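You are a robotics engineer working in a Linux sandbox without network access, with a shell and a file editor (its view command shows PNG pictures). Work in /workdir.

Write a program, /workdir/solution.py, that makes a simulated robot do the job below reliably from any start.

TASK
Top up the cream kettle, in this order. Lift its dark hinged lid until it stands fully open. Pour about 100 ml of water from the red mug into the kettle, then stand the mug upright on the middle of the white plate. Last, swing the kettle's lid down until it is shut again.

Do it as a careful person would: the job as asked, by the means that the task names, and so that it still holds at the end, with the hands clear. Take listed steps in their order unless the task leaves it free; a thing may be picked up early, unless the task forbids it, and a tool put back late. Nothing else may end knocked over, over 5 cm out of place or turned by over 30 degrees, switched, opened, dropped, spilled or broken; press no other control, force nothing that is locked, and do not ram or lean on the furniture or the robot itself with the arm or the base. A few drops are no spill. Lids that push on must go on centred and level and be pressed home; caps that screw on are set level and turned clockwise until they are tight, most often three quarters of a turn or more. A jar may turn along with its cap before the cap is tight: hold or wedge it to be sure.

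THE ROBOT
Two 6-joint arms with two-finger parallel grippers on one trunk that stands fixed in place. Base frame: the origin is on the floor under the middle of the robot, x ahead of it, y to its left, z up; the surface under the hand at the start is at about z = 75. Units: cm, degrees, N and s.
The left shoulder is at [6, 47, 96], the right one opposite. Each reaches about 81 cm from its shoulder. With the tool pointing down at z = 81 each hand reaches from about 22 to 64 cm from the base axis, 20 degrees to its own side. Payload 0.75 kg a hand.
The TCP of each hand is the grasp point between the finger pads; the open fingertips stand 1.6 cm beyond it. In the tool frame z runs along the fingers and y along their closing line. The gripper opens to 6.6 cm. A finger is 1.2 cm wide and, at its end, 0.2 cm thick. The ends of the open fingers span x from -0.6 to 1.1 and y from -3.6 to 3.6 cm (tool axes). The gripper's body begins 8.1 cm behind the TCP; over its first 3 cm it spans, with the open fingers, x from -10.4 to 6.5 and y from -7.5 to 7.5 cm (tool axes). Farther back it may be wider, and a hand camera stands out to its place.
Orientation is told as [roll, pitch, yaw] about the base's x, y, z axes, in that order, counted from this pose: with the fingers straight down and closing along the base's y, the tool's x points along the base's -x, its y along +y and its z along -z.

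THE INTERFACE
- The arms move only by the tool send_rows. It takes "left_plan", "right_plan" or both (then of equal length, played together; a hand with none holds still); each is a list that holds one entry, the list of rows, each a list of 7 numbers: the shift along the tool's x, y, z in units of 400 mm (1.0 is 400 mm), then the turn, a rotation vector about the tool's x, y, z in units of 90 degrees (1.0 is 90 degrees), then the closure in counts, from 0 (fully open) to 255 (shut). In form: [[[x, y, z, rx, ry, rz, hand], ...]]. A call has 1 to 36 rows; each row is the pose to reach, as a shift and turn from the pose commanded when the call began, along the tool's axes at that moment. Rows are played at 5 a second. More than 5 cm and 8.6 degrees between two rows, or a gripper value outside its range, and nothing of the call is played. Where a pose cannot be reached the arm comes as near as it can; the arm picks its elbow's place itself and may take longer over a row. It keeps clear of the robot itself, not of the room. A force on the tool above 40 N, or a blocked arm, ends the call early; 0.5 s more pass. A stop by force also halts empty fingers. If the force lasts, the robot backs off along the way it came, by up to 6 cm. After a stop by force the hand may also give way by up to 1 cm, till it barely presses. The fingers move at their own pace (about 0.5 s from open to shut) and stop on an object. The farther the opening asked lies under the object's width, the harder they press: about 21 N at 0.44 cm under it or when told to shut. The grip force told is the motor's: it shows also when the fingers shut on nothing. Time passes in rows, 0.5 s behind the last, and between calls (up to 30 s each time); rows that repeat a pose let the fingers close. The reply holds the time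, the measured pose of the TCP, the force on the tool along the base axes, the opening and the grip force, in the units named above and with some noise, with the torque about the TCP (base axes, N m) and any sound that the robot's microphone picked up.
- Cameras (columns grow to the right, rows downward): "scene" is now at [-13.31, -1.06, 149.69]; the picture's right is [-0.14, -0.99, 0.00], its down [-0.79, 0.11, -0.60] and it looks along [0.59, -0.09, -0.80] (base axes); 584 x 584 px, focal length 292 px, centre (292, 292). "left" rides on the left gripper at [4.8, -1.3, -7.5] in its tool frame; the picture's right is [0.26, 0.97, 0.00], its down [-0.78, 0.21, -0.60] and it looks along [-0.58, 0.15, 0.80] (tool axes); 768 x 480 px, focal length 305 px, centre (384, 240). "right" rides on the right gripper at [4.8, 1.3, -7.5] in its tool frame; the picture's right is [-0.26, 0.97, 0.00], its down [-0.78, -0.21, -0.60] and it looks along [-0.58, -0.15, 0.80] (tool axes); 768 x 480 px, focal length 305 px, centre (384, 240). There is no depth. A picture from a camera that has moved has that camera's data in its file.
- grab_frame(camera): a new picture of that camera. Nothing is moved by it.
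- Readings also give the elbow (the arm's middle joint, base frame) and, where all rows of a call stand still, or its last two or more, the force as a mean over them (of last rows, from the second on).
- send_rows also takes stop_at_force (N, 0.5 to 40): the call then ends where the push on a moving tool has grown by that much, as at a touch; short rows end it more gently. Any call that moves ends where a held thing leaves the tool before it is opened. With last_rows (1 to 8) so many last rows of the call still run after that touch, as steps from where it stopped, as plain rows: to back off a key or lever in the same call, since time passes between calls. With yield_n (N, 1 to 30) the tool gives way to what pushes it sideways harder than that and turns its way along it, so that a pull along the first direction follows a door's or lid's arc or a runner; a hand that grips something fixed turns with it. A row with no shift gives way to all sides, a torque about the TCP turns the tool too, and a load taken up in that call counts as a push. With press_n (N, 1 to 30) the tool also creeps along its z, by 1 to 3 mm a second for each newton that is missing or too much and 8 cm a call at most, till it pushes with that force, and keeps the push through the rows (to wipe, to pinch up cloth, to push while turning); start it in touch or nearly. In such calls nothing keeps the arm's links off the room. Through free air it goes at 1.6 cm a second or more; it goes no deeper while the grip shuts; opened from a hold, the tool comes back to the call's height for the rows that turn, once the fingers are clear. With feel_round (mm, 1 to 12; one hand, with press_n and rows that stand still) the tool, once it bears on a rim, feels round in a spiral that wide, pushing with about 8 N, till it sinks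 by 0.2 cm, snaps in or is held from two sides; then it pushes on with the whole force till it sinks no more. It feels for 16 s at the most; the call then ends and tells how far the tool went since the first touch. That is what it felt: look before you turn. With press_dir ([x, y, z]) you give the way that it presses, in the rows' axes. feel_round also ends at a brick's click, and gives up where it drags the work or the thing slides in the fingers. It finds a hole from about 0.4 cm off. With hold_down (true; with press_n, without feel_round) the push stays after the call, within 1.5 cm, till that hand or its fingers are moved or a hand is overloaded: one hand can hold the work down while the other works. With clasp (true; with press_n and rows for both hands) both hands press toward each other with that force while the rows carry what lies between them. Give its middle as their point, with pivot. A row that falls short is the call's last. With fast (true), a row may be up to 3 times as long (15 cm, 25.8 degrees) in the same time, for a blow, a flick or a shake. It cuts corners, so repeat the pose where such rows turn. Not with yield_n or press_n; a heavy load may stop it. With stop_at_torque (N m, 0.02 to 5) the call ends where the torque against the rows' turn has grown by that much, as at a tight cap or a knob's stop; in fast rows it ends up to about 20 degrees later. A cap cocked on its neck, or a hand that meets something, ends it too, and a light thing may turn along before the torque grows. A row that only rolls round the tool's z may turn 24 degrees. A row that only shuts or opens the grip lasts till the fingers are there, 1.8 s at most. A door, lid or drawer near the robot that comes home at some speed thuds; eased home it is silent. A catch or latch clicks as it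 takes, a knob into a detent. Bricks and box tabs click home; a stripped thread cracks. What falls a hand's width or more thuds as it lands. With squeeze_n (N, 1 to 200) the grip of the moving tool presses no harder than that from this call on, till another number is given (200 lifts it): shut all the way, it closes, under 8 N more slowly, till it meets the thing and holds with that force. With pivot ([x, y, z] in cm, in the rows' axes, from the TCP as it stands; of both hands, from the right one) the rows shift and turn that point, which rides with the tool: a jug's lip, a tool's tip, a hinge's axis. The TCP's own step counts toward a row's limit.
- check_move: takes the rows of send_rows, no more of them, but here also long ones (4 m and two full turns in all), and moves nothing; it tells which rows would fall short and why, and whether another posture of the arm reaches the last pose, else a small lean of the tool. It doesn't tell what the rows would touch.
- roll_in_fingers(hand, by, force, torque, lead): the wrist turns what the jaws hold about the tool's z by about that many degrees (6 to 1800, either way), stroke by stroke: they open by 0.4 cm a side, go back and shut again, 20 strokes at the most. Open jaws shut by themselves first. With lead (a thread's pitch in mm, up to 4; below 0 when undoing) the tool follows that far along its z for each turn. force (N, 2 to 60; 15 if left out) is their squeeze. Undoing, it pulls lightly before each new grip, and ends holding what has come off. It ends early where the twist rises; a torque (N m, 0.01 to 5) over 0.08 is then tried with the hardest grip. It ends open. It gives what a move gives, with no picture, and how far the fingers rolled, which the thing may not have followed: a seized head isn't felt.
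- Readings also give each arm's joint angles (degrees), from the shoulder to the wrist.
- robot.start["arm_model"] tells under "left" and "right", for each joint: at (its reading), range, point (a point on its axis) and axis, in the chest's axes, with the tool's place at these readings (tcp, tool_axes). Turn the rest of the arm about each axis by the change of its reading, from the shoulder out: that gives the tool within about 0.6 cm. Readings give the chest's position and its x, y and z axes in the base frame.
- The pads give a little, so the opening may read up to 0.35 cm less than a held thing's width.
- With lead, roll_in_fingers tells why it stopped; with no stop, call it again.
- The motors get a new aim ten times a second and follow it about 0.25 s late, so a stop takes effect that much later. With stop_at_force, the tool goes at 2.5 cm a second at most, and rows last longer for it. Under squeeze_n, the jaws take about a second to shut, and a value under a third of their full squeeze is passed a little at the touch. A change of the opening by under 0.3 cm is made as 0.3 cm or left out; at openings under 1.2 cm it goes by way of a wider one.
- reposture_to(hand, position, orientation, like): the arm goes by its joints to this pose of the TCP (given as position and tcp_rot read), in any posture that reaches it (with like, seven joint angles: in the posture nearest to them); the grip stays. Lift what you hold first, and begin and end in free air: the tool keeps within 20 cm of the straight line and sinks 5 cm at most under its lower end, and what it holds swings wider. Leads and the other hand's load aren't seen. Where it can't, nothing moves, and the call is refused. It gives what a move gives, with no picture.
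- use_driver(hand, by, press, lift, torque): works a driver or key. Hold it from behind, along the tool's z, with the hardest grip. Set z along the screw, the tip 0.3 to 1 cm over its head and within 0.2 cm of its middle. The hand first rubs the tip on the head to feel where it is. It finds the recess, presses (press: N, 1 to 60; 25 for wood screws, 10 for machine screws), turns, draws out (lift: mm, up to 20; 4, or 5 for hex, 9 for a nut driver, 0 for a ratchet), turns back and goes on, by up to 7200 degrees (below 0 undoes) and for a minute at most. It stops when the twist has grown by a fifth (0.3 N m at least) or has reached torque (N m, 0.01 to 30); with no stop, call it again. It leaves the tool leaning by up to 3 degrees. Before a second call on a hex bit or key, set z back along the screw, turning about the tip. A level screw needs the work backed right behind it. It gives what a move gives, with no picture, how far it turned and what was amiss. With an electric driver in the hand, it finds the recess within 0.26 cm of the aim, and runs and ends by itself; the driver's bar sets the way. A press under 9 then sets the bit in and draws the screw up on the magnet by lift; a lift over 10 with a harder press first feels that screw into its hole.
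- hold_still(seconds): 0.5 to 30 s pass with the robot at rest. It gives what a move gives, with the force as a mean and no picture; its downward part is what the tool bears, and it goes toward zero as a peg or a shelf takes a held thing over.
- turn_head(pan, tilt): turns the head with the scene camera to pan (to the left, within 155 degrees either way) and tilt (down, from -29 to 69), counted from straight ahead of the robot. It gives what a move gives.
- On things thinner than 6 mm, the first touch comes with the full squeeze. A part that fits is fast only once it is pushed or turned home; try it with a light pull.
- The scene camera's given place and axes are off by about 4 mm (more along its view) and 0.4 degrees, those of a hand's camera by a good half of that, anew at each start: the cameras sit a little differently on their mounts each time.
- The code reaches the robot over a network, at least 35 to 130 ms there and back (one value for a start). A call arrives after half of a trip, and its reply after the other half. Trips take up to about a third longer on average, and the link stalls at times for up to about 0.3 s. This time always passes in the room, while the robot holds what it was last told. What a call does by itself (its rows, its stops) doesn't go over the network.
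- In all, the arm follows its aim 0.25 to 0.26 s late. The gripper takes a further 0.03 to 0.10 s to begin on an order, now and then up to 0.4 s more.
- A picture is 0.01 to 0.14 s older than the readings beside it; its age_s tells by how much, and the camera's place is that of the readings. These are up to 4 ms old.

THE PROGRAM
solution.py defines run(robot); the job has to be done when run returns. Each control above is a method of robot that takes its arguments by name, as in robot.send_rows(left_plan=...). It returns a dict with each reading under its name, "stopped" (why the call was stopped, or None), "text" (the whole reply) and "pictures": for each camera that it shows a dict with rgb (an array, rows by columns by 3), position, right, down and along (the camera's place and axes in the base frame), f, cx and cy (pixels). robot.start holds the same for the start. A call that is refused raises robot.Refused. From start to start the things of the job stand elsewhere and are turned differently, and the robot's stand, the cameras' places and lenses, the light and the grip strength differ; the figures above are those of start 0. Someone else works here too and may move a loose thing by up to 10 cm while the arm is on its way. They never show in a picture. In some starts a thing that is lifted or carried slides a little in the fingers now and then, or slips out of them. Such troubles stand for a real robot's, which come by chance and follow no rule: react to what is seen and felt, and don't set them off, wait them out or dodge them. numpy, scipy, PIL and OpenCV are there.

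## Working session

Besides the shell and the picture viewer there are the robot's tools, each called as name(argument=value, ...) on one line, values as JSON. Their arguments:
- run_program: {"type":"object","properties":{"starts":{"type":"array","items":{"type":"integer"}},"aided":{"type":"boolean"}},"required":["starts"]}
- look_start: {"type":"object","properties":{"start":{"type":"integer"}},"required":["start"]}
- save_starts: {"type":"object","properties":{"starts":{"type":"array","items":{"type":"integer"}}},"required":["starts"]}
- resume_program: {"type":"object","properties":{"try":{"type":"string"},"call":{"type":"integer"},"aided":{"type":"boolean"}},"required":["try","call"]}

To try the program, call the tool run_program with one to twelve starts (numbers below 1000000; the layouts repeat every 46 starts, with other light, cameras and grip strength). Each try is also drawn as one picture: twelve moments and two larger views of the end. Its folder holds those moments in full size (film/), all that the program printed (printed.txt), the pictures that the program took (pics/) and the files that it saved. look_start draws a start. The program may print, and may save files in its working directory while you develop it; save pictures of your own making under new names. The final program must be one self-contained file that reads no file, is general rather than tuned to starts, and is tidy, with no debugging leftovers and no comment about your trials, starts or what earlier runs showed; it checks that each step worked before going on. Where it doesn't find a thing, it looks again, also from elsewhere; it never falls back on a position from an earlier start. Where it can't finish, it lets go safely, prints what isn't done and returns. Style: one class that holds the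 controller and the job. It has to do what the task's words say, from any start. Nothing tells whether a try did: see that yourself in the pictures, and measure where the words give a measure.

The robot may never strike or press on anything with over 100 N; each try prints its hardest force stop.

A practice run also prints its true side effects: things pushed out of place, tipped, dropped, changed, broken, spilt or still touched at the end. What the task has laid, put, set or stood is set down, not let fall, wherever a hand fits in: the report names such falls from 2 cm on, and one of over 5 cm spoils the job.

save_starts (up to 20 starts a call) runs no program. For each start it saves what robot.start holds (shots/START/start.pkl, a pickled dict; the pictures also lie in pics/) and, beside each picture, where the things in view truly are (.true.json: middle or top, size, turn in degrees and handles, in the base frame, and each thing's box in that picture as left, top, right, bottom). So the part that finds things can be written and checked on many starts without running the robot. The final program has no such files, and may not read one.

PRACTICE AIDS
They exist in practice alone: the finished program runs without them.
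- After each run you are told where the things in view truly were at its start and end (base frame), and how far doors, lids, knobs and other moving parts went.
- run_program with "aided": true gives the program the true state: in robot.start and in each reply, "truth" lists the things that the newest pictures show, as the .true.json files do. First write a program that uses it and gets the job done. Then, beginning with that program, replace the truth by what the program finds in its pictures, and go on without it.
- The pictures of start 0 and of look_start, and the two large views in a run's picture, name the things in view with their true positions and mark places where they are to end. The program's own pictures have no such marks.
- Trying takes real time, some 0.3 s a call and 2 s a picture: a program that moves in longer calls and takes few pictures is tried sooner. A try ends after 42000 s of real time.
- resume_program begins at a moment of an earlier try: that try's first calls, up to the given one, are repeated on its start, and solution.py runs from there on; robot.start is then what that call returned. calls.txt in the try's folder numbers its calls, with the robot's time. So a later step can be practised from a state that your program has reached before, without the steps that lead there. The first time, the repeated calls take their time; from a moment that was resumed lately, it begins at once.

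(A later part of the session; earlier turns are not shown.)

```bash
cd /workdir; cat src/g_job.py; cat dev/full.py dev/harness.py dev/mk.sh dev/sm.sh dev/res.py
```

```text
    # ------------------------------------------------------------ the mug

    def held_mug(self):
        return self.tool(self.worker) @ self.mug_in_tool

    def see_hold(self):
        """Takes from a picture how the mug sits in the fingers now; tells whether that could be seen."""
        mug_in_tool, share = fit_hold(self.picture(self.worker), self.tool(self.worker), self.mug_in_tool)
        if share > 0.5:
            self.mug_in_tool = mug_in_tool
        return share > 0.5

    def check_hold(self):
        """Makes sure that the mug is held; tells whether it sits as it did."""
        before = self.mug_in_tool
        if self.width(self.worker) < 0.15 or not self.see_hold():
            raise RuntimeError("the mug doesn't sit well in the fingers")
        return paces(np.array([before, self.mug_in_tool]), 0.7, 6)[-1] < 1

    def pick_up(self, hand, grip):
        self.reach(hand, "mug", shift(Z, 6.5) @ grip, grip, RIM_OPENING)
        self.pinch(hand, 0.15, 1.6)
        self.mug_in_tool = invert(self.tool(hand)) @ self.things["mug"]
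        self.move(hand, [shift(Z, 2.5) @ self.tool(hand)], 0.25)
        self.check_hold()

    def bring_over(self, goal):
        self.travel(self.worker, shift(Z, 4) @ goal @ invert(self.mug_in_tool))

    def set_down(self, goal):
        grip = invert(self.mug_in_tool)
        self.settle(self.worker, shift(Z, 1.2) @ goal @ grip, 0.35, 0.3)
        self.move(self.worker, [shift(Z, -0.8) @ goal @ grip], 0.15)
        self.things["mug"], self.mug_in_tool = goal, None
        self.way_out = RIM_OPENING, invert(grip) @ shift(Z, 6.5) @ grip
        self.let_go()

    def carry(self, goals):
        """The right hand takes the mug to the easiest of some poses."""
        self.inspect("right", "mug")
        room = self.room("kettle", "plate")
        grip, goal = best_plan([(*plan_carry("right", self.things["mug"], goal, room), goal) for goal in goals], "carry the mug")
        self.pick_up("right", grip)
        self.bring_over(goal)
        self.check_hold()
        self.confirm("plate")
        self.set_down(goal)

    def shared_spot(self):
        """A bare place for the mug, as near to both shoulders as there is room."""
        view, maps = self.overview, colour_maps(self.overview)
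        maps[WOOD, silhouette(view, place(self.things["mug"], mug_shape(1.0)[0]), 5)] = 1
        places = level_grid(np.array([41, 0, TABLE_Z]), 14, 1.0).reshape(-1, 3)
        costs = (np.max([length(places - shoulder) for shoulder in SHOULDERS.values()], 0)
                 - 100 * bare_share(view, maps, places[:, None] + lathe([(0, 0), (7.5, 0)], 1.0))
                 - 3 * np.minimum(self.room("kettle", "plate").query(places + 6 * Z)[0], 13))
        return places[costs.argmin()] + MUG_HEIGHT * Z

    def choose_pourer(self, tilts):
        """The hand that pours best; where that helps much, the mug is first set down within easy reach of both."""
        kettle, room, spare = self.things["kettle"], self.room("kettle", "plate"), self.shared_spot()
        stands = [self.things["mug"]] + [upright(spare, yaw) for yaw in (0, 120, 240)]
        options = list(itertools.product(range(len(stands)), SHOULDERS))
        detours = [0] + [1.7 + plan_carry("right", stands[0], stand, room)[0] for stand in stands[1:]]
        index, cost = cheapest([detours[stand] + (8 if self.overloaded else 0.5) * remoteness(hand, stands[stand])
                                for stand, hand in options],
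                               lambda i: plan_take(options[i][1], kettle, stands[options[i][0]], tilts, room)[0])
        stand, hand = best_plan([(cost, *options[index])], "pour")
        if stand:
            self.carry([stands[stand]])
        return hand

    def tip(self, hand, tilts):
        """Brings the held mug over the kettle and tips it, briskly at first, since a trickle would cling to its wall."""
        kettle, room = self.things["kettle"], self.room("kettle", "plate")
        flowing = np.unique(np.minimum(tilts[1] + np.cumsum([0.6, 1.2] + 8 * [1.8] + 26 * [0.8]), tilts[-1]))
        for _ in range(3):
            way, = best_plan([plan_pour(hand, kettle, self.held_mug(), invert(self.mug_in_tool), tilts, room)], "pour")
            mugs = pouring(hand, kettle, np.r_[np.linspace(*tilts[:2], 9), flowing], *way)
            self.travel(hand, mugs[0] @ invert(self.mug_in_tool))
            if self.check_hold():
                break
        self.confirm("kettle")
        self.tipping = mugs
        self.move(hand, mugs[:9] @ invert(self.mug_in_tool), 0.2)
        self.check_hold()
        if spot(invert(self.mug_in_tool))[2] > 0:
            raise RuntimeError("the mug has slid to the fingertips")
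        self.settle(hand, mugs[8] @ invert(self.mug_in_tool), 0.6, 0.1)
        self.move(hand, mugs[9:] @ invert(self.mug_in_tool), None, touching=True)
        self.readings = self.robot.hold_still(seconds=5)
        self.check_hold()

    def put_back(self):
        """Stands the held mug where it was taken; a tipped one is first righted, and may be stood in easier reach."""
        hand, grip = self.worker, invert(self.mug_in_tool)
        if self.tipping is not None:
            passed = np.searchsorted(tilt_of(self.tipping), tilt_of(self.held_mug()) - 1)
            self.move(hand, self.tipping[:max(passed, 1)][::-1] @ grip, 0.35)
            stands = np.array([self.things["mug"], upright(self.shared_spot(), yaw_of(self.things["mug"]))])
            costs = (strain(hand, shift(Z, 4) @ stands @ grip) + 2 * remoteness("right", stands) + [0, 0.7]
                     + crowding(hand, stands @ grip, self.room("kettle", "plate"), hand_shape(2.0), 4.5))
            self.things["mug"], self.tipping = stands[costs.argmin()], None
        if length(spot(self.held_mug()) - spot(self.things["mug"])) > 4:
            self.bring_over(self.things["mug"])
        self.see_hold()
        self.set_down(self.things["mug"])

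    def pour(self):
        """Pours by tilt, and tells from the water's level before and after how much has gone."""
        if self.lid_angle != LID_OPEN:
            self.open_lid()
        hand = self.choose_pourer(pouring_tilts(1.5 * POUR_ML, POUR_ML / 2))
        self.inspect(hand, "kettle")
        if self.lid_angle != LID_OPEN:
            raise RuntimeError("the lid has fallen shut")
        volume, overdo = self.gauge(hand), 0.0
        self.first_volume = self.first_volume or volume
        keep = max(self.first_volume - POUR_ML, 0)
        for _ in range(3):
            if volume < keep + 12:
                break
            tilts = pouring_tilts(volume, keep - overdo)
            grip, = best_plan([plan_take(hand, self.things["kettle"], self.things["mug"], tilts, self.room("kettle", "plate"))], "pour")
            self.pick_up(hand, grip)
            self.tip(hand, tilts)
            self.put_back()
            volume = self.gauge(hand)
            overdo += min(volume - keep, 20) * 0.7
        print(f"poured about {self.first_volume - volume:.0f} ml")
        if volume > keep + 15:
            raise RuntimeError("too little water has come out")

    def stand_mug_on_plate(self):
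        for _ in range(3):
            self.inspect("right", "plate")
            middle = spot(self.things["plate"]) * [1, 1, 0] + (TABLE_Z + PLATE_WELL + MUG_HEIGHT) * Z
            self.carry(upright(np.tile(middle, (6, 1)), yaw_of(self.things["mug"]) + np.arange(0, 360, 60)))
            self.survey()
            if length((spot(self.things["mug"]) - spot(self.things["plate"]))[:2]) < 2.0:
                return
        raise RuntimeError("the mug is off the plate's middle")

    # ------------------------------------------------------------ the job

    def come_clear(self):
        """Stands a held mug back where it was, frees the fingers and parks the hand."""
        if self.mug_in_tool is not None and self.width(self.worker) > 0.15:
            self.put_back()
        self.mug_in_tool = self.tipping = None
        if self.way_out:
            self.let_go()
        self.park()

    def attempt(self, step):
        """Tries a step a few times, with clear hands and a fresh look at the table after each trouble."""
        for again in range(6):
            try:
                if again:
                    self.come_clear()
                    self.survey()
                step()
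                return True
            except (RuntimeError, self.robot.Refused) as trouble:
                print("trouble:", trouble)
        return False

    def run(self):
        steps = {"find the things": self.survey, "open the lid": self.open_lid, "pour the water": self.pour,
                 "stand the mug on the plate": self.stand_mug_on_plate, "shut the lid": self.shut_lid}
        for hand in SHOULDERS:
            self.stand_aside(hand)
        for done, step in enumerate(steps.values()):
            if not self.attempt(step):
                self.attempt(self.come_clear)
                print("not done:", ", ".join(list(steps)[done:]))
                return
        print("done")


def run(robot):
    KettleJob(robot).run()
def run(robot): dev_run(robot, Dev, lambda j, tap: j.run())


import pickle, sys, time, traceback
np.set_printoptions(precision=2, suppress=True, linewidth=220)
class Tap:
    """Wraps the robot: logs every call with the truth."""
    def __init__(s, robot):
        s.r = robot; s.start = robot.start; s.Refused = robot.Refused; s.log = []; s.T = {}; s.f = open('dev.txt', 'w'); s.n = 0; s.np = 0; s.job = None
        s.take(robot.start, 'start')
    def take(s, rep, tag):
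        for t in rep.get('truth') or []:
            if t['name'] == 'mug' and abs(t['size'][1] - 7.8) > .05: continue
            s.T[t['name']] = t
        rep = dict(rep)
        if s.job is not None:
            j = s.job; rep['job'] = dict(things={k: v.copy() for k, v in j.things.items()}, mug_in_tool=j.mug_in_tool, holder=j.holder, lid_angle=j.lid_angle, offsets=dict(j.offsets), camera_shift=dict(j.camera_shift), calibrated=set(j.calibrated), commanded=dict(j.commanded), aimed=dict(j.aimed))
        s.log.append((tag, rep))
    def say(s, *a): print(*a, file=s.f)
    def truth(s):
        T = s.T
        if not all(k in T for k in ('kettle lid', 'kettle', 'mug')): return ''
        return f"| lid {T['kettle lid']['now']} K {T['kettle']['centre']} {T['kettle']['yaw']} {T['kettle']['tilt']} M {T['mug']['centre']} {T['mug']['yaw']} {T['mug']['tilt']}".replace(', ', ',')
    def __getattr__(s, name):
        def call(**kw):
            st = [f.name for f in traceback.extract_stack()[:-1]]
            st = [n for n in st[st.index('dev_run') + 1:] if n not in ('send', '<genexpr>', '<lambda>', 'picture', 'run', 'attempt')]
            tag = '>'.join(st[-3:])
            rep = getattr(s.r, name)(**kw); s.n += 1; s.take(rep, tag); s.log[-1][1]['args'] = kw
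            if name == 'grab_frame':
                s.say(s.n, tag, 'PIC', s.np, kw['camera']); s.np += 1
            else:
                s.np += len(rep.get('pictures') or {})
                h = 'right' if 'right_plan' in kw else 'left' if 'left_plan' in kw else (s.job and s.job.holder) or 'left'
                ex = {k: v for k, v in rep.items() if not k.startswith(('left', 'right', 'chest', 'head')) and k not in ('text', 'truth', 'pictures', 'time_s', 'stops so far') and v is not None}
                err = np.array(rep[h + '_position']) - spot(s.job.aimed[h])
                s.say(s.n, tag, h[0], 't', rep['time_s'], np.round(rep[h + '_position'], 1), 'e', np.round(err, 1), 'F', np.round(rep[h + '_force']).astype(int), 'w', rep[h + '_gripper_width'], s.truth(), ex or '')
            return rep
        return call
    def true(s, name):
        T = s.T
        if name == 'mug': return upright(np.r_[(T['mug']['centre'] - 1.9 * heading(T['mug']['yaw']))[:2], T['mug']['centre'][2] + 4.75], T['mug']['yaw'])
        if name == 'kettle': return upright(np.r_[(T['kettle']['centre'] - 2.8 * heading(T['kettle']['yaw']))[:2], 94.6], T['kettle']['yaw'])
        return shift(np.r_[T['side plate']['centre'][:2], 77.2])
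def dev_run(robot, make, body):
    tap = Tap(robot); TAP[:] = [tap]; t0 = time.process_time()
    try:
        job = make(tap); tap.job = job; body(job, tap)
    except Exception:
        tap.say(traceback.format_exc()); print(traceback.format_exc()[-200:])
    finally:
        tap.say('cpu', time.process_time() - t0); tap.f.close()
        P = [p for _, r in tap.log for p in (r.get('pictures') or {}).values()]
        for i in range(0, len(P), 30): pickle.dump([p.pop('rgb') for p in P[i:i + 30]], open('rgb%02d.pkl' % (i // 30), 'wb'))
        pickle.dump(tap.log, open('log.pkl', 'wb'))
def fmt(p): return f'{spot(p)} {twist_of(p)}'

class Dev(KettleJob):
    holder = property(lambda s: s.worker if s.mug_in_tool is not None else None)
    def sighting(s, hand, name, view):
        LAST.clear(); p = super().sighting(hand, name, view); t = s.robot
        t.say('     sight', name, None if p is None else (f'{spot(p) - spot(t.true(name))} {twist_of(p @ invert(t.true(name))).round(1)}' if t.T else spot(p)), 'share %.2f' % max(LAST)); return p
    def calibrate(s, hand):
        if hand in s.calibrated: return
        super().calibrate(hand); s.robot.say('== CAL', hand, s.offsets[hand], s.camera_shift[hand])
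    def see_hold(s):
        LAST.clear()
        try: v = super().see_hold()
        finally:
            t = s.robot; m = s.held_mug()
            t.say('== hold', spot(invert(s.mug_in_tool))[2].round(1), np.degrees(np.arcsin(s.mug_in_tool[:2, 2])).round(1), 'w', s.width(s.worker), 'tilt %.1f' % tilt_of(m), 'sh %.2f' % max(LAST),
              *((t.T['mug']['tilt'], 'err', (place(m, np.array([[1.9, 0, -4.75]]))[0] - t.T['mug']['centre']).round(1)) if t.T else ()))
        return v
    def gauge(s, hand):
        DEP.clear(); v = super().gauge(hand); s.robot.say('== gauge %.0f' % v, np.array(DEP)); return v
    def survey(s):
        super().survey(); s.robot.say('== survey lid', s.lid_angle, *[f'{k} {spot(v).round(1)} {yaw_of(v):.0f} q{FOUND[k]["quality"]:.2f}' for k, v in s.things.items() if k in FOUND])
    def confirm(s, name):
        BARE.clear()
        try: super().confirm(name)
        finally: s.robot.say('== confirm', name, np.array(BARE))
LAST, DEP, BARE, FOUND, TAP = [], [], [], {}, []
def _spy(name, note):
    f = globals()[name]
    def g(*a, **k):
        r = f(*a, **k); note(r, *a); return r
    globals()[name] = g
_spy('fit_edges', lambda r, *a: LAST.append(r[1])); _spy('water_depth', lambda r, *a: DEP.append(r)); _spy('bare_share', lambda r, *a: BARE.append(r)); _spy('find_things', lambda r, *a: FOUND.update(r))
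_spy('best_plan', lambda r, plans, why: TAP[0].say('== plan', why, '%.1f' % min(p[0] for p in plans), *[getattr(x, '__name__', x) for x in r if np.ndim(x) < 2]))
_print = print
def print(*a, **k):
    if not k: TAP[0].say('== PRINT', *a)
    _print(*a, **k)
#!/bin/bash
# mk.sh experiment.py -> solution.py
cd /workdir; cat src/[a-g]_*.py dev/harness.py dev/$1 > solution.py; python3 -c "import ast;ast.parse(open('/workdir/solution.py').read())"
#!/bin/bash
# sm.sh RUNPREFIX [regex]: summary lines
cd /workdir/runs; for r in $1*; do echo "## $r"; grep -E "^==|Error" $r/dev.txt | grep -E "${2:-.}" | sed -E 's/^== //; s/ +/ /g; s/\[ /[/g; s/\. / /g' | cut -c1-170; done
# res.py RUN CALL body.py : builds solution.py that resumes with the job state of that call
import sys,pickle,glob,base64,numpy as np
run,call,body=sys.argv[1],int(sys.argv[2]),sys.argv[3]
L=pickle.load(open(f'/workdir/runs/{run}/log.pkl','rb'))
J=dict(L[call][1]['job']);N=L[min(call+1,len(L)-1)][1]['job']
for k in ('commanded','things','mug_in_tool','lid_angle','offsets','camera_shift','calibrated'): J[k]=N[k]
J.pop('holder')
op={'left':6.6,'right':6.6};worker=None
for t,r in L[1:call+1]:
    for h in op:
        if h+'_plan' in r['args']: op[h]=6.6*(1-r['args'][h+'_plan'][0][-1][6]/255);worker=h
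J['opening']=op;J['worker']=worker
T={}
for t,r in L[:call+1]:
    for x in r.get('truth') or []:
        if x['name']=='mug' and x['size'][1]!=7.8: continue
        T[x['name']]=x
last=[r for t,r in L[:call+1] if 'left_position' in r][-1]
R={k:v for k,v in last.items() if k not in('pictures','job','args','truth')}
def lit(v):
    if isinstance(v,np.ndarray): return f'np.array({v.tolist()})'
    if isinstance(v,dict): return '{'+','.join(f'{k!r}:{lit(x)}' for k,x in v.items())+'}'
    if isinstance(v,np.floating): return repr(float(v))
    return repr(v)
src=''.join(open(f).read() for f in sorted(glob.glob('/workdir/src/[a-g]_*.py'))+['harness.py','full.py',body])
src+=f'''
STATE={lit(J)}
def _make(tap):
    tap.T={{**{T!r},**tap.T}}
    tap.start={{**{lit(R)},**tap.start}}
    j=Dev(tap);j.__dict__.update(STATE);return j
def run(robot): dev_run(robot,_make,body)
'''
open('/workdir/solution.py','w').write(src);compile(src,'s','exec')
```

```bash
cd /workdir; cat src/c_vision.py; ls runs | tail -50; df -h /workdir | tail -1
```

```text
# ---------------------------------------------------------------- pictures

def project(view, points):
    """Pixel places (column, row) of points; the middle of the first pixel is (0, 0)."""
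    ray = np.asarray(points) - view["position"]
    scale = view["f"] / np.maximum(ray @ view["along"], 0.3)
    return np.stack([view["cx"] - 0.5 + ray @ view["right"] * scale, view["cy"] - 0.5 + ray @ view["down"] * scale], -1)


def sample(image, pixels):
    """Values of a one-channel image at pixel places, NaN outside it."""
    return ndimage.map_coordinates(image, [pixels[..., 1], pixels[..., 0]], order=1, cval=np.nan)


def level_grid(centre, half, cell):
    steps = np.arange(-half, half + cell / 2, cell)
    return centre + steps[:, None, None] * X + steps[None, :, None] * Y


def colour_maps(view):
    """How much of each of the five colours every pixel has, with the wooden table as the reference."""
    rgb = view["rgb"].astype(np.float32)
    table = project(view, level_grid(np.array([50, 0, TABLE_Z]), 40, 1.0)).reshape(-1, 2)
    seen = np.column_stack([sample(rgb[..., k], table) for k in range(3)])
    wood = seen[seen[:, 0] > 1.25 * seen[:, 2] + 8]
    if len(wood) > 50:
        rgb *= np.array([185, 148, 100], np.float32) / np.median(wood, 0)
    r, g, b = rgb.transpose(2, 0, 1)
    grey = 1 - ramp((r - b) / (r + b + 20), 0.1, 0.22)
    red = ramp((r - g) / (r + g + 20), 0.17, 0.33)
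    light = ramp(g, 85, 125)
    return np.stack([(1 - light) * np.maximum(grey, 1 - ramp(r, 50, 90)) * (1 - red), light * grey, red, 1 - red,
                     (1 - grey) * (1 - red) * ramp(r, 50, 90)])


def render(view, points):
    """The indices of a cloud's points that are the nearest in their pixels."""
    pixels = np.rint(project(view, points)).astype(int)
    order = np.argsort(points @ view["along"])
    _, first = np.unique(pixels[order, 0] * 100003 + pixels[order, 1], return_index=True)
    return order[first]


def agreement(view, maps, points, colours):
    """The share of the points (last but one axis) that show their colour."""
    pixels = project(view, points)
    total = sum(np.nan_to_num(sample(maps[c], pixels[..., colours == c, :])).sum(-1) for c in np.unique(colours))
    return total / len(colours)


def outline_share(view, points, colours):
    """The share of a painted cloud's outline along which the picture has an edge."""
    shown = render(view, points)
    pixels = np.rint(project(view, points[shown])).astype(int)
    corner = pixels.min(0) - 6
    mask = np.zeros((pixels.max(0) - corner + 7)[::-1], np.uint8)
    mask[pixels[:, 1] - corner[1], pixels[:, 0] - corner[0]] = 1
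    mask = cv2.morphologyEx(mask, cv2.MORPH_CLOSE, np.ones((3, 3), np.uint8))
    rows, columns = np.nonzero(mask > cv2.erode(mask, np.ones((3, 3), np.uint8)))
    down, right = np.gradient(ndimage.gaussian_filter(mask.astype(float), 1.5))
    normals = unit(np.column_stack([right[rows, columns], down[rows, columns]]) + 1e-9)
    probes = np.column_stack([columns, rows]) + corner
    step = [np.nan_to_num(sample(c, probes + 1.5 * normals) - sample(c, probes - 1.5 * normals))
            for c in np.log(view["rgb"].astype(np.float32) + 20).transpose(2, 0, 1)]
    return ramp(np.abs(step).max(0), 0.08, 0.25).mean()


def match_shape(view, maps, shape, position, yaws):
    """Slides and turns an upright shape near a place till it covers most of its colours."""
    points, colours = shape

    def slide(start, yaw, half, cell):
        turned = place(turn(Z, yaw), points)
        shown = render(view, start + turned)
        places = level_grid(start, half, cell).reshape(-1, 3)
        shares = agreement(view, maps, places[:, None] + turned[shown], colours[shown])
        return {"score": (shares.max() - 0.25) * len(shown), "share": shares.max(), "at": places[shares.argmax()], "yaw": yaw}

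    def best_of(start, some_yaws, half, cell):
        return max((slide(start, yaw, half, cell) for yaw in some_yaws), key=lambda found: found["score"])

    best = best_of(slide(position, yaws[0], 3.0, 0.6)["at"], yaws, 1.0, 0.5)
    if len(yaws) > 1:
        best = best_of(best["at"], best["yaw"] + np.arange(-8, 9, 2), 0.6, 0.2)
    best = slide(best["at"], best["yaw"], 0.5, 0.1)
    pose = upright(best["at"], best["yaw"])
    return {"pose": pose, "score": best["score"], "quality": best["share"] * outline_share(view, place(pose, points), colours)}


def likely_places(view, maps, shape, height, ring, count):
    """Places on the table where the picture shows the round part of a shape and little of its colour beside it."""
    points, colours = shape
    places = level_grid(np.array([50, 0, TABLE_Z + height]), 62, 1.0)[25:92]
    middle = places[33, 62]
    shown = render(view, middle + points)
    shown = shown[np.hypot(points[shown, 0], points[shown, 1]) < ring - 1.5]
    shown = shown[::len(shown) // 150 + 1]
    score = np.min([agreement(view, maps, places[:, :, None] + points[part], colours[part])
                    for part in (shown[colours[shown] == c] for c in np.unique(colours[shown]))], 0)
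    around = circle(ring, count=24)
    score -= 0.5 * agreement(view, maps, places[:, :, None] + around, np.full(24, colours[shown].min()))
    peaks = np.argwhere(score == ndimage.maximum_filter(score, 9))
    return [places[i, j] for i, j in sorted(peaks, key=lambda ij: -score[ij[0], ij[1]])[:count]]


def find_shape(view, maps, shape, height, ring, yaws):
    """The best match for an upright shape anywhere on the table."""
    matches = [match_shape(view, maps, shape, position, yaws) for position in likely_places(view, maps, shape, height, ring, 4)]
    return max(matches, key=lambda match: match["quality"])


def find_things(view):
    """The matches for those of the kettle, the mug and the plate that a picture of the head camera shows."""
    maps, all_round = colour_maps(view), range(0, 360, 10)
    kettle = find_shape(view, maps, kettle_shape(0.22, 0.0), KETTLE_HEIGHT, 9.5, all_round)
    mug = find_shape(view, maps, mug_shape(0.18), MUG_HEIGHT, 6.5, all_round)
    maps[PALE, silhouette(view, place(mug["pose"], mug_shape(1.0)[0]), 1)] = 0.8
    plate = find_shape(view, maps, plate_shape(0.22), PLATE_HEIGHT, 11.6, [0])
    if length((spot(mug["pose"]) - spot(plate["pose"]))[:2]) < PLATE_R:
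        ray = view["position"] - spot(mug["pose"])
        mug["pose"] = shift(ray, PLATE_WELL / ray[2]) @ mug["pose"]
    return {name: match for name, match, least in (("kettle", kettle, 0.45), ("mug", mug, 0.4), ("plate", plate, 0.5))
            if match["quality"] > least}


def silhouette(view, points, margin):
    """The pixels that a convex cloud covers."""
    mask = np.zeros(view["rgb"].shape[:2], np.uint8)
    cv2.fillConvexPoly(mask, cv2.convexHull(project(view, points).astype(np.int32)), 1)
    return cv2.dilate(mask, np.ones((2 * margin + 1,) * 2, np.uint8)) > 0


def finger_mask(view, tool, opening):
    """Where a hand camera sees its own fingers."""
    fingers = [finger_shape(side, opening, 0.6) for side in (-1, 1)]
    return np.any([silhouette(view, place(tool, finger[(finger[:, 2] > back) & (finger[:, 2] < front)]), 10)
                   for finger in fingers for back, front in ((-4.3, 2), (-7, -4.1))], 0)


def brightness(view):
    """A picture in which the lid is dark against the kettle and the table."""
    image = np.log(view["rgb"].astype(np.float32) + 15) @ np.float32([1.3, 0, -0.75])
    return np.where(view["hidden"], np.nan, cv2.GaussianBlur(image, (0, 0), 0.8))


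def warmth(view):
    """A picture in which white glaze is dark against the mug's red and the table."""
    image = np.log(view["rgb"].astype(np.float32) + 15) @ np.float32([1.2, -0.6, -0.6])
    return np.where(view["hidden"], np.nan, cv2.GaussianBlur(image, (0, 0), 0.8))


def edge(points, sign=1.0):
    """An edge along points that run anticlockwise from above; sign 1: the feature grows outward, 0: either way."""
    return np.column_stack([points, unit(np.gradient(points, axis=0)), np.full(len(points), sign)])


def search_edges(view, feature, edges, pose, reach, scales):
    """Moves a level outline over the picture, by scales nearer and farther too; gives the poses that meet most edges."""
    cell, half, span = 0.15, 80, int(reach / 0.15)
    plan = sample(feature, project(view, level_grid(spot(pose), (span + half) * cell, cell)))
    slopes = [np.nan_to_num(s) for s in np.gradient(cv2.GaussianBlur(plan, (0, 0), 1.2))]
    slopes = [s - cv2.GaussianBlur(s, (0, 0), 3.0) for s in slopes]
    slopes = [np.float32(s / (np.hypot(*slopes) + 0.025)) for s in slopes]
    points = place(attitude(pose), edges[:, :3])
    outward = np.cross(place(attitude(pose), edges[:, 3:6]), Z) * edges[:, 6:]
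    scores = np.zeros((len(scales), 2 * span + 1, 2 * span + 1))
    for score, scale in zip(scores, scales):
        for slope, part in zip(slopes, outward.T):
            kernel = np.zeros((2 * half + 1,) * 2, np.float32)
            np.add.at(kernel, tuple((np.rint(points[:, :2] * scale / cell).astype(int) + half).T), part)
            score += cv2.filter2D(slope, -1, kernel)[half:-half, half:-half]
    peaks = np.argwhere(scores == ndimage.maximum_filter(scores, (5, 7, 7)))
    poses = []
    for layer, *cells in peaks[np.argsort(-scores[tuple(peaks.T)])[:5]]:
        seen = spot(pose) + np.r_[(np.array(cells) - span) * cell, 0]
        poses.append(shift(view["position"] + (seen - view["position"]) / scales[layer]) @ attitude(pose))
    return poses


def fit_edges(view, feature, edges, pose, leeway, widths=(0.6, 0.35, 0.2, 0.12)):
    """Draws a pose onto the picture's edges, searching ever narrower bands.

    leeway tells how freely it may shift and turn. Returns the pose and the share of the edges in view that were met.
    """
    def posed(change):
        return pose @ shift(change[:3]) @ twist(change[3:])

    def misses(change):
        return ((project(view, place(posed(change), edges[:, :3])) - found) * normals).sum(1)

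    def residuals(change):
        miss = misses(change) / (band / 5)
        return np.r_[weight * np.sign(miss) * band / 5 * np.sqrt(np.log1p(miss ** 2)), 3 * change / leeway]

    change = np.zeros(6)
    for width in widths:
        now = posed(change)
        pixels = project(view, place(now, edges[:, :3]))
        along = unit(project(view, place(now, edges[:, :3] + 0.01 * edges[:, 3:6])) - pixels)
        normals = np.column_stack([-along[:, 1], along[:, 0]])
        band = max(3.0, width * view["f"] / length(spot(now) - view["position"]))
        steps = np.arange(-band, band + 0.01, 0.25)
        probes = pixels[:, None] + steps[:, None] * normals[:, None]
        rise = np.nan_to_num(sample(feature, probes + normals[:, None]) - sample(feature, probes - normals[:, None]))
        rise = ndimage.gaussian_filter(rise, (0.6, 1.5))
        rise = np.where(edges[:, 6:] == 0, np.abs(rise), rise * edges[:, 6:])
        found = pixels + steps[rise.argmax(1), None] * normals
        weight = ramp(rise.max(1), 0.025, 0.08)
        change = optimize.least_squares(residuals, change, max_nfev=25).x
    in_view = max(np.isfinite(sample(feature, pixels)).sum(), 0.3 * len(edges))
    return posed(change), np.sum(weight * (np.abs(misses(change)) < max(1.5, band / 3))) / in_view


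def best_fit(fits):
    return max(fits, key=lambda fit: fit[1])


def handle_turn(view, mug):
    """How far the mug's handle is turned from where its pose has it."""
    points = mug_shape(0.5)[0]
    body = silhouette(view, place(mug, points[points[:, 0] <= MUG_R]), 4)
    red, green = view["rgb"].astype(np.float32).transpose(2, 0, 1)[:2]
    evidence = np.where(body | view["hidden"], 0, ramp((red - green) / (red + green + 20), 0.13, 0.26) - 0.4)
    turns = np.arange(-180, 180, 3.0)
    scores = np.nan_to_num(sample(evidence, project(view, place(mug @ turn(Z, turns), points[points[:, 0] > 5])))).mean(1)
    return turns[np.argmax(ndimage.gaussian_filter1d(scores, 1, mode="wrap") - np.abs(turns) / 2000)]


def water_depth(view, mug):
    """How far under the rim the far inner wall of a standing mug turns from warm white to the water's blue."""
    depths = np.arange(1.0, MUG_DEPTH + 0.6, 0.02)
    far_side = bearing(-spot(invert(mug) @ view["pose"]))
    wall = MUG_INNER_R * heading(far_side + np.arange(-45, 45)) - depths[:, None, None] * Z
    tint = sample(np.log(view["rgb"] + 8.0) @ [1, -0.5, -0.5], project(view, place(mug, wall)))
    change = ndimage.gaussian_filter1d(np.nan_to_num(tint), 5, 0, order=1, mode="nearest")
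    change -= ndimage.gaussian_filter1d(change, 20, 0, mode="nearest")
    return depths[np.median(ndimage.uniform_filter1d(change, 10, 1), 1).argmin()]


def bare_share(view, maps, points):
    """The share of the points (last but one axis) at which a picture shows the bare table."""
    return agreement(view, maps, points, np.full(points.shape[-2], WOOD))


def lid_edges(eye, angle):
    """The lowered lid's edges as they show from a place in the kettle's frame."""
    sides = np.vstack([edge(circle(LID_R, 0.3, start, start + 110, 50)) for start in (22, -132)])
    sides[np.sum((eye - sides[:, :3])[:, :2] * sides[:, :2], 1) > 0, 2] = 0
    sides[:, :3] = place(lid_pose(angle), sides[:, :3])
    cut = place(lid_pose(angle), polyline([(LID_CUT_X, 3.6, 0.4), (LID_CUT_X, -3.6, 0.4)], 0.2))
    front = np.vstack([edge(with_spout(circle(MOUTH_R, 0, 148, 214, 36))), edge(cut, 0)])
    edges = np.vstack([sides, front[eye[0] - front[:, 0] < 0.9 * eye[2]]])
    return edges[length(np.cross(KNOB - eye, unit(edges[:, :3] - eye))) > KNOB_R]


def mug_edges(eye):
    """The mug's rim and, as they show from a place beside it in its frame, its flanks and foot."""
    if length(eye[:2]) < MUG_R + 0.8:
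        return MUG_RIM
    half = np.degrees(np.arccos(MUG_R / length(eye[:2])))
    foot = circle(MUG_R, 0.4 - MUG_HEIGHT, bearing(eye) - half, bearing(eye) + half)
    return np.vstack([MUG_RIM, edge(polyline([foot[0] + 8 * Z, *foot, foot[-1] + 8 * Z], 0.5), -1)])


def fit_hold(view, tool, mug_in_tool):
    """The held mug's pose in the tool's frame, however far it has slid, and how credible that is."""
    image = warmth(view)

    def refine(mug, widths):
        edges = mug_edges(spot(invert(tool @ mug) @ view["pose"]))
        edges = np.column_stack([place(mug, edges[:, :3]), place(attitude(mug), edges[:, 3:6]), edges[:, 6]])
        moved, share = fit_edges(view, image, edges, tool, IN_HAND, widths)
        mug = invert(tool) @ moved @ mug
        return mug, share - ramp(length(twist_of(mug @ invert(mug_in_tool))), 12, 100)

    best = refine(mug_in_tool, (0.35, 0.18, 0.1))
    for down, aside in itertools.product((0, 1.5, 3, -1), (0, 1, -1)):
        if best[1] < 0.8:
            rough = refine(shift(np.array([aside, 0, down])) @ mug_in_tool, (1.2, 0.7, 0.35))[0]
            best = best_fit([best, refine(rough, (0.35, 0.18, 0.1))])
    return best


def mouth_is_open(view, kettle):
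    """Whether the kettle's far rim shows as a thin pale line over its black inner wall; a lowered lid hides both."""
    blue = np.where(view["hidden"], np.nan, np.log(view["rgb"][..., 2] + 15.0))
    outward = circle(1, 0, -130, 130)
    outward = outward[outward @ spot(invert(kettle) @ view["pose"]) < 1]
    across = sample(blue, project(view, place(kettle, np.arange(4.4, 7.0, 0.05)[:, None, None] * outward)))
    inner, rim, outer = across[:-18], across[9:-9], across[18:]
    line = np.nan_to_num(ramp(rim - inner, 0.6, 1.0) * ramp(rim - outer, 0, 0.15)).max(0)
    return np.sum(line[np.isfinite(rim).all(0)] - 0.5) > 0


MUG_RIM, PLATE_RIM = edge(circle(MUG_GLAZE_R)), edge(circle(PLATE_R))
MOUTH_RIM = edge(with_spout(circle(MOUTH_R, 0, 20, 340)))
LOOSE, STANDING, IN_HAND = np.array([[9, 9, 9, 6, 6, 10], [9, 9, 0.3, 0.7, 0.7, 10], [1, 0.15, 1, 8, 30, 10]])


020_start9
021_start11
021_start13
021_start20
021_start34
022_start10
022_start2
022_start21
022_start3
022_start31
022_start34
022_start35
022_start7
023_start3
024_start3
025_start3
026_start3
027_start10
027_start34
027_start48
027_start49
027_start67
027_start77
028_start48
029_start48
030_start48
031_start25
031_start29
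031_start48
031_start56
031_start67
031_start80
032_start48
033_start56
034_start56
035_start56
036_start56
037_start46
037_start47
037_start50
037_start52
037_start54
037_start58
037_start60
037_start62
037_start68
037_start70
038_start58
039_start58
040_start58
/dev/vda        252G  5.4G   76G   7% /
```

```bash
cd /workdir/dev; ./sm.sh 037_start58; grep -n "stopped" ../runs/037_start58/dev.txt | cut -c1-260; cat q32.py q35.py r9.py; python3 q32.py 037_start58 | head -40
```

```text
## 037_start58
survey lid 0.0 kettle [38.8 13.2 94.6] 96 q0.72 mug [27.8 -13.1 84.5] -124 q0.76 plate [30.2 -34.3 77.2] 0 q0.98
plan free the lid 0.1 right
CAL right [0.16 0.07 0.1 0.56 -0.62 -0.62] [-0.28 -0.15 0.45]
plan free the lid 0.1
plan swing the lid 0.0 left
CAL left [0.35 0.53 -0.15 -1.58 0.29 0.28] [-0.11 -0.07 0.15]
plan swing the lid 0.0 [320 10 10.] swing_by_knob
plan pour 2.1 0 left
gauge 137 [5.02 4.84 4.98 5.1 ]
plan pour 2.7
hold -1.7 [-26.1 1 ] w 0.66 tilt 2.6 sh 0.93 3 err [0.2 -0.3 -0.4]
plan pour 1.3 [80 135 3.5 0 ]
PRINT trouble: the left arm was stopped: stopped in row 6 (left hand): the force on the tool passed its limit at 40 N (the readings are from after the stop); the commande
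PRINT trouble: the left arm was stopped: stopped in row 9 (left hand): the force on the tool passed its limit at 40 N (the readings are from after the stop); the commande
hold -1.7 [-25.9 0.9] w 0.66 tilt 0.5 sh 0.87 1 err [0.1 -0.4 -0.4]
survey lid 82.0 kettle [39 13.3 94.6] 98 q0.73 mug [27.7 -13.3 84.5] -118 q0.77 plate [30.2 -34.3 77.2] 0 q0.98
plan pour 2.3 0 left
gauge 134 [4.8 5.08 5.12 5.16]
plan pour 2.8
hold -1.8 [-25.6 0.4] w 0.71 tilt 2.5 sh 0.88 2 err [0.1 -0.3 -0.4]
plan pour 1.5 [80 135 3.5 0 ]
PRINT trouble: the left arm was stopped: stopped in row 4 (left hand): the force on the tool passed its limit at 40 N (the readings are from after the stop); the commande
hold -1.9 [-25.4 0.6] w 0.7 tilt 1.0 sh 0.86 1 err [0 -0.3 -0.4]
survey lid 82.0 kettle [39 13.3 94.6] 98 q0.72 mug [27.9 -13.5 84.5] -118 q0.76 plate [30.2 -34.3 77.2] 0 q0.98
plan pour 2.3 0 left
gauge 133 [5.16 4.94 5.12 5.12]
plan pour 2.7
hold -1.1 [-26 0.3] w 0.64 tilt 1.7 sh 0.89 2 err [0.4 -0.4 -0.4]
plan pour 1.3 [80 150 3.5 0 ]
PRINT trouble: the left arm was stopped: stopped in row 6 (left hand): the force on the tool passed its limit at 40 N (the readings are from after the stop); the commande
hold -1.1 [-25.9 0.5] w 0.64 tilt 2.0 sh 0.88 2 err [0.3 -0.4 -0.5]
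survey lid 82.0 kettle [39 13.3 94.6] 98 q0.72 mug [28.1 -13.8 84.5] -124 q0.76 plate [30.2 -34.3 77.2] 0 q0.98
plan pour 2.2 0 left
gauge 137 [4.82 5.04 4.98 5.1 ]
plan pour 2.8
hold -1.8 [-25.4 0.5] w 0.7 tilt 2.0 sh 0.89 2 err [0.1 -0.3 -0.4]
plan pour 1.4 [80 135 3.5 0 ]
PRINT trouble: the left arm was stopped: stopped in row 6 (left hand): the force on the tool passed its limit at 40 N (the readings are from after the stop); the commande
hold -1.8 [-25.4 0.6] w 0.7 tilt 1.6 sh 0.87 2 err [0.1 -0.3 -0.4]
survey lid 82.0 kettle [39 13.3 94.6] 98 q0.73 mug [27.9 -14.2 84.5] -120 q0.75 plate [30.2 -34.3 77.2] 0 q0.98
plan pour 2.4 0 left
gauge 133 [5.14 4.98 5.08 5.14]
plan pour 2.8
hold -1.6 [-25.9 0.2] w 0.71 tilt 1.6 sh 0.91 2 err [0.2 -0.3 -0.4]
plan pour 1.5 [80 135 3.5 0 ]
PRINT trouble: the left arm was stopped: stopped in row 5 (left hand): the force on the tool passed its limit at 40 N (the readings are from after the stop); the commande
hold -1.6 [-22 0.9] w 0.66 tilt 3.6 sh 0.92 3 err [0.3 -0.3 -0.4]
PRINT not done: pour the water, stand the mug on the plate, shut the lid
133:98 tip>travel>move l t 310.6 [ 25.8 -10.5  83.1] e [ -9.1  -2.5 -15.1] F [-5 12 -2] w 0.66 | lid 76.1 K [39.0,16.5,84.8] 98.0 0 M [28.7,-12.7,79.9] -109.0 4 {'stopped': 'stopped in row 6 (left hand): the force on the tool passed its limit at 40 N (the read
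134:== PRINT trouble: the left arm was stopped: stopped in row 6 (left hand): the force on the tool passed its limit at 40 N (the readings are from after the stop); the commanded pose is now the measured one
135:99 bring_over>travel>move l t 313.5 [ 24.2 -10.8  85.3] e [ 0.7  1.1 -7.7] F [ 3 -6  2] w 0.66 | lid 76.1 K [39.0,16.5,84.8] 98.0 0 M [26.9,-13.0,81.9] -115.0 5 {'stopped': 'stopped in row 9 (left hand): the force on the tool passed its limit at 40 N (the 
136:== PRINT trouble: the left arm was stopped: stopped in row 9 (left hand): the force on the tool passed its limit at 40 N (the readings are from after the stop); the commanded pose is now the measured one
189:139 tip>travel>move l t 444.2 [ 25.1 -11.3  83. ] e [ -9.3  -6.  -16.2] F [-8 17 -3] w 0.7 | lid 76.1 K [39.0,16.5,84.8] 98.0 0 M [27.9,-13.5,80.0] -113.0 3 {'stopped': 'stopped in row 4 (left hand): the force on the tool passed its limit at 40 N (the read
190:== PRINT trouble: the left arm was stopped: stopped in row 4 (left hand): the force on the tool passed its limit at 40 N (the readings are from after the stop); the commanded pose is now the measured one
242:178 tip>travel>move l t 579.2 [ 24.4 -11.8  84. ] e [-0.1  0.4 -7.2] F [ 3 -7  1] w 0.64 | lid 76.1 K [39.0,16.5,84.8] 98.0 0 M [27.1,-13.8,80.2] -116.0 4 {'stopped': 'stopped in row 6 (left hand): the force on the tool passed its limit at 40 N (the readin
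243:== PRINT trouble: the left arm was stopped: stopped in row 6 (left hand): the force on the tool passed its limit at 40 N (the readings are from after the stop); the commanded pose is now the measured one
290:212 tip>travel>move l t 698.6 [ 24.6 -11.2  83.6] e [-0.   0.6 -6.9] F [ 3 -5  1] w 0.7 | lid 76.1 K [39.0,16.5,84.8] 98.0 0 M [27.3,-13.3,80.5] -113.0 4 {'stopped': 'stopped in row 6 (left hand): the force on the tool passed its limit at 40 N (the reading
291:== PRINT trouble: the left arm was stopped: stopped in row 6 (left hand): the force on the tool passed its limit at 40 N (the readings are from after the stop); the commanded pose is now the measured one
341:249 tip>travel>move l t 827.9 [ 24.2 -12.3  82.9] e [  0.8  -0.7 -12.4] F [ 1 -1  1] w 0.7 | lid 76.1 K [39.0,16.5,84.8] 98.0 0 M [27.1,-14.4,79.8] -112.0 1 {'stopped': 'stopped in row 5 (left hand): the force on the tool passed its limit at 40 N (the read
342:== PRINT trouble: the left arm was stopped: stopped in row 5 (left hand): the force on the tool passed its limit at 40 N (the readings are from after the stop); the commanded pose is now the measured one
from hv import *
import pickle
np.set_printoptions(precision=1,suppress=True,linewidth=230)
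L=pickle.load(open(f'/workdir/runs/{sys.argv[1]}/log.pkl','rb'))
for n,(t,x) in enumerate(L):
    if not n or not x.get('stopped'): continue
    h=[h for h in SHOULDERS if h+'_plan' in x['args']][0]
    rw=np.array(x['args'][h+'_plan'][0]);T0=tool_of(h,x['job']['commanded'][h])
    Q=joints_of(h,np.array([T0]+[T0@shift(w[:3]*40)@twist(w[3:6]*90) for w in rw]))
    p=[y for _,y in L[:n] if h+'_position' in y][-1];q0=joints_of(h,toolof({'last':p},h));q1=joints_of(h,toolof({'last':x},h))
    k=int(x['stopped'].split()[3]);print(n,t,'row',k,'of',len(rw),'dt %.1f'%(x['time_s']-p['time_s']),'q0',q0[1:3],'end',(q1-q0)[1:3],'z',p[h+'_position'][2],x[h+'_position'][2],p[h+'_force'],x[h+'_force'])
    for i in(1,2): print('   ',(Q-q0)[max(0,k-14):k+1,i])
from hv import *
import pickle
def pred(h,Q,mit):
    T=tool_of(h,Q);d=length((spot(T@mit@shift(Z,-5))-SHOULDERS[h])[:,:2])
    return d,d*np.sin(np.radians(Q[:,1]+Q[:,2]))/np.sin(np.radians(Q[:,2]-11.24))
for f in sorted(sum((glob.glob(f'/workdir/runs/{p}*/log.pkl') for p in sys.argv[1:]),[])):
    L=pickle.load(open(f,'rb'));best={};full=True;lags=[]
    for n,(t,x) in enumerate(L[:-1]):
        if n and 'seconds' in x['args']: full=False
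        h=[h for h in SHOULDERS if n and h+'_plan' in x['args']]
        if not h or not x['job']['holder']: continue
        h=h[0];rw=np.array(x['args'][h+'_plan'][0]);T0=tool_of(h,x['job']['commanded'][h])
        Q=joints_of(h,np.array([T0]+[T0@shift(w[:3]*40)@twist(w[3:6]*90) for w in rw]))
        st='force' in str(x['stopped'])
        if st: Q=Q[:int(x['stopped'].split()[3])+1]
        p=[y for _,y in L[:n] if h+'_position' in y][-1];q=joints_of(h,toolof({'last':p},h))[1];up=[]
        for c in Q[1:,1]:
            up.append(c<q-3.0);q=np.clip(q,c-.1,c+3.0)
        d,F=pred(h,Q[1:],x['job']['mug_in_tool']);flex=np.diff(Q[:,2])>0.05
        for name,m in(('flex',np.array(up)&flex),('ext',np.array(up)&~flex)):
            if m.any() and name=='flex':
                i=np.argmax(F*m);k='full' if full else 'light'
                best[k]=max(best.get(k,(0,)),(int(F[i]),t.split('>')[0 if 'travel' in t else 1],h[0],int(d[i]),int(Q[i+1,1]+3),int(Q[i+1,2]),'STOP' if st else ''))
    print(f.split('/')[-2],*[f'| {k} '+' '.join(map(str,v)) for k,v in best.items()])

def body(j, tap):
    j.overview=j.picture('scene')
    j.park();j.survey()
    j.attempt(j.pour)
98 tip>travel>move row 6 of 23 dt 5.0 q0 [48.8 60.4] end [-0.2  0.5] z 83.4 83.14 [-0.6, -1.4, -15.1] [-5.1, 12.3, -1.5]
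    [-3.5 -3.5 -3.8 -4.2 -4.8 -5.5 -6.2]
    [-0.4 -0.1  0.3  0.4  0.5  0.7  0.8]
99 bring_over>travel>move row 9 of 12 dt 2.9 q0 [48.6 60.9] end [ 0.1 -5. ] z 83.14 85.3 [-5.1, 12.3, -1.5] [2.8, -5.8, 1.5]
    [-0.  -0.9 -2.5 -3.3 -4.  -4.7 -5.4 -6.  -6.4 -6.7]
    [ 0.  -0.6 -1.1 -1.6 -2.3 -3.3 -4.6 -6.  -7.5 -8.9]
139 tip>travel>move row 4 of 20 dt 4.9 q0 [49.4 59.5] end [-0.   0.7] z 83.37 82.97 [0.2, -1.4, -14.7] [-7.9, 16.8, -2.6]
    [-3.  -3.1 -3.6 -4.3 -5.3]
    [-1.2 -0.5  0.   0.4  0.9]
178 tip>travel>move row 6 of 9 dt 6.6 q0 [48.8 60. ] end [-0.  -1.3] z 83.61 84.04 [8.0, -15.6, -20.8] [2.8, -7.4, 0.9]
    [-4.7 -4.2 -4.8 -5.6 -6.5 -7.4 -8.1]
    [-0.8 -0.9 -1.2 -1.8 -2.7 -3.8 -5. ]
212 tip>travel>move row 6 of 9 dt 4.3 q0 [49.9 59.3] end [ 0.  -2.2] z 82.93 83.65 [3.2, -5.8, -17.7] [2.7, -4.8, 0.7]
    [-3.4 -3.6 -4.2 -5.  -5.9 -6.8 -7.6]
    [-1.1 -1.2 -1.5 -2.  -2.8 -3.9 -5. ]
249 tip>travel>move row 5 of 14 dt 4.8 q0 [50.2 58.7] end [-0.2  0.1] z 82.96 82.89 [3.1, -7.2, -16.5] [1.1, -1.4, 0.6]
    [-3.3 -3.5 -4.  -4.9 -5.9 -7.1]
    [-1.4 -1.2 -0.8 -0.4 -0.4 -1.2]
```

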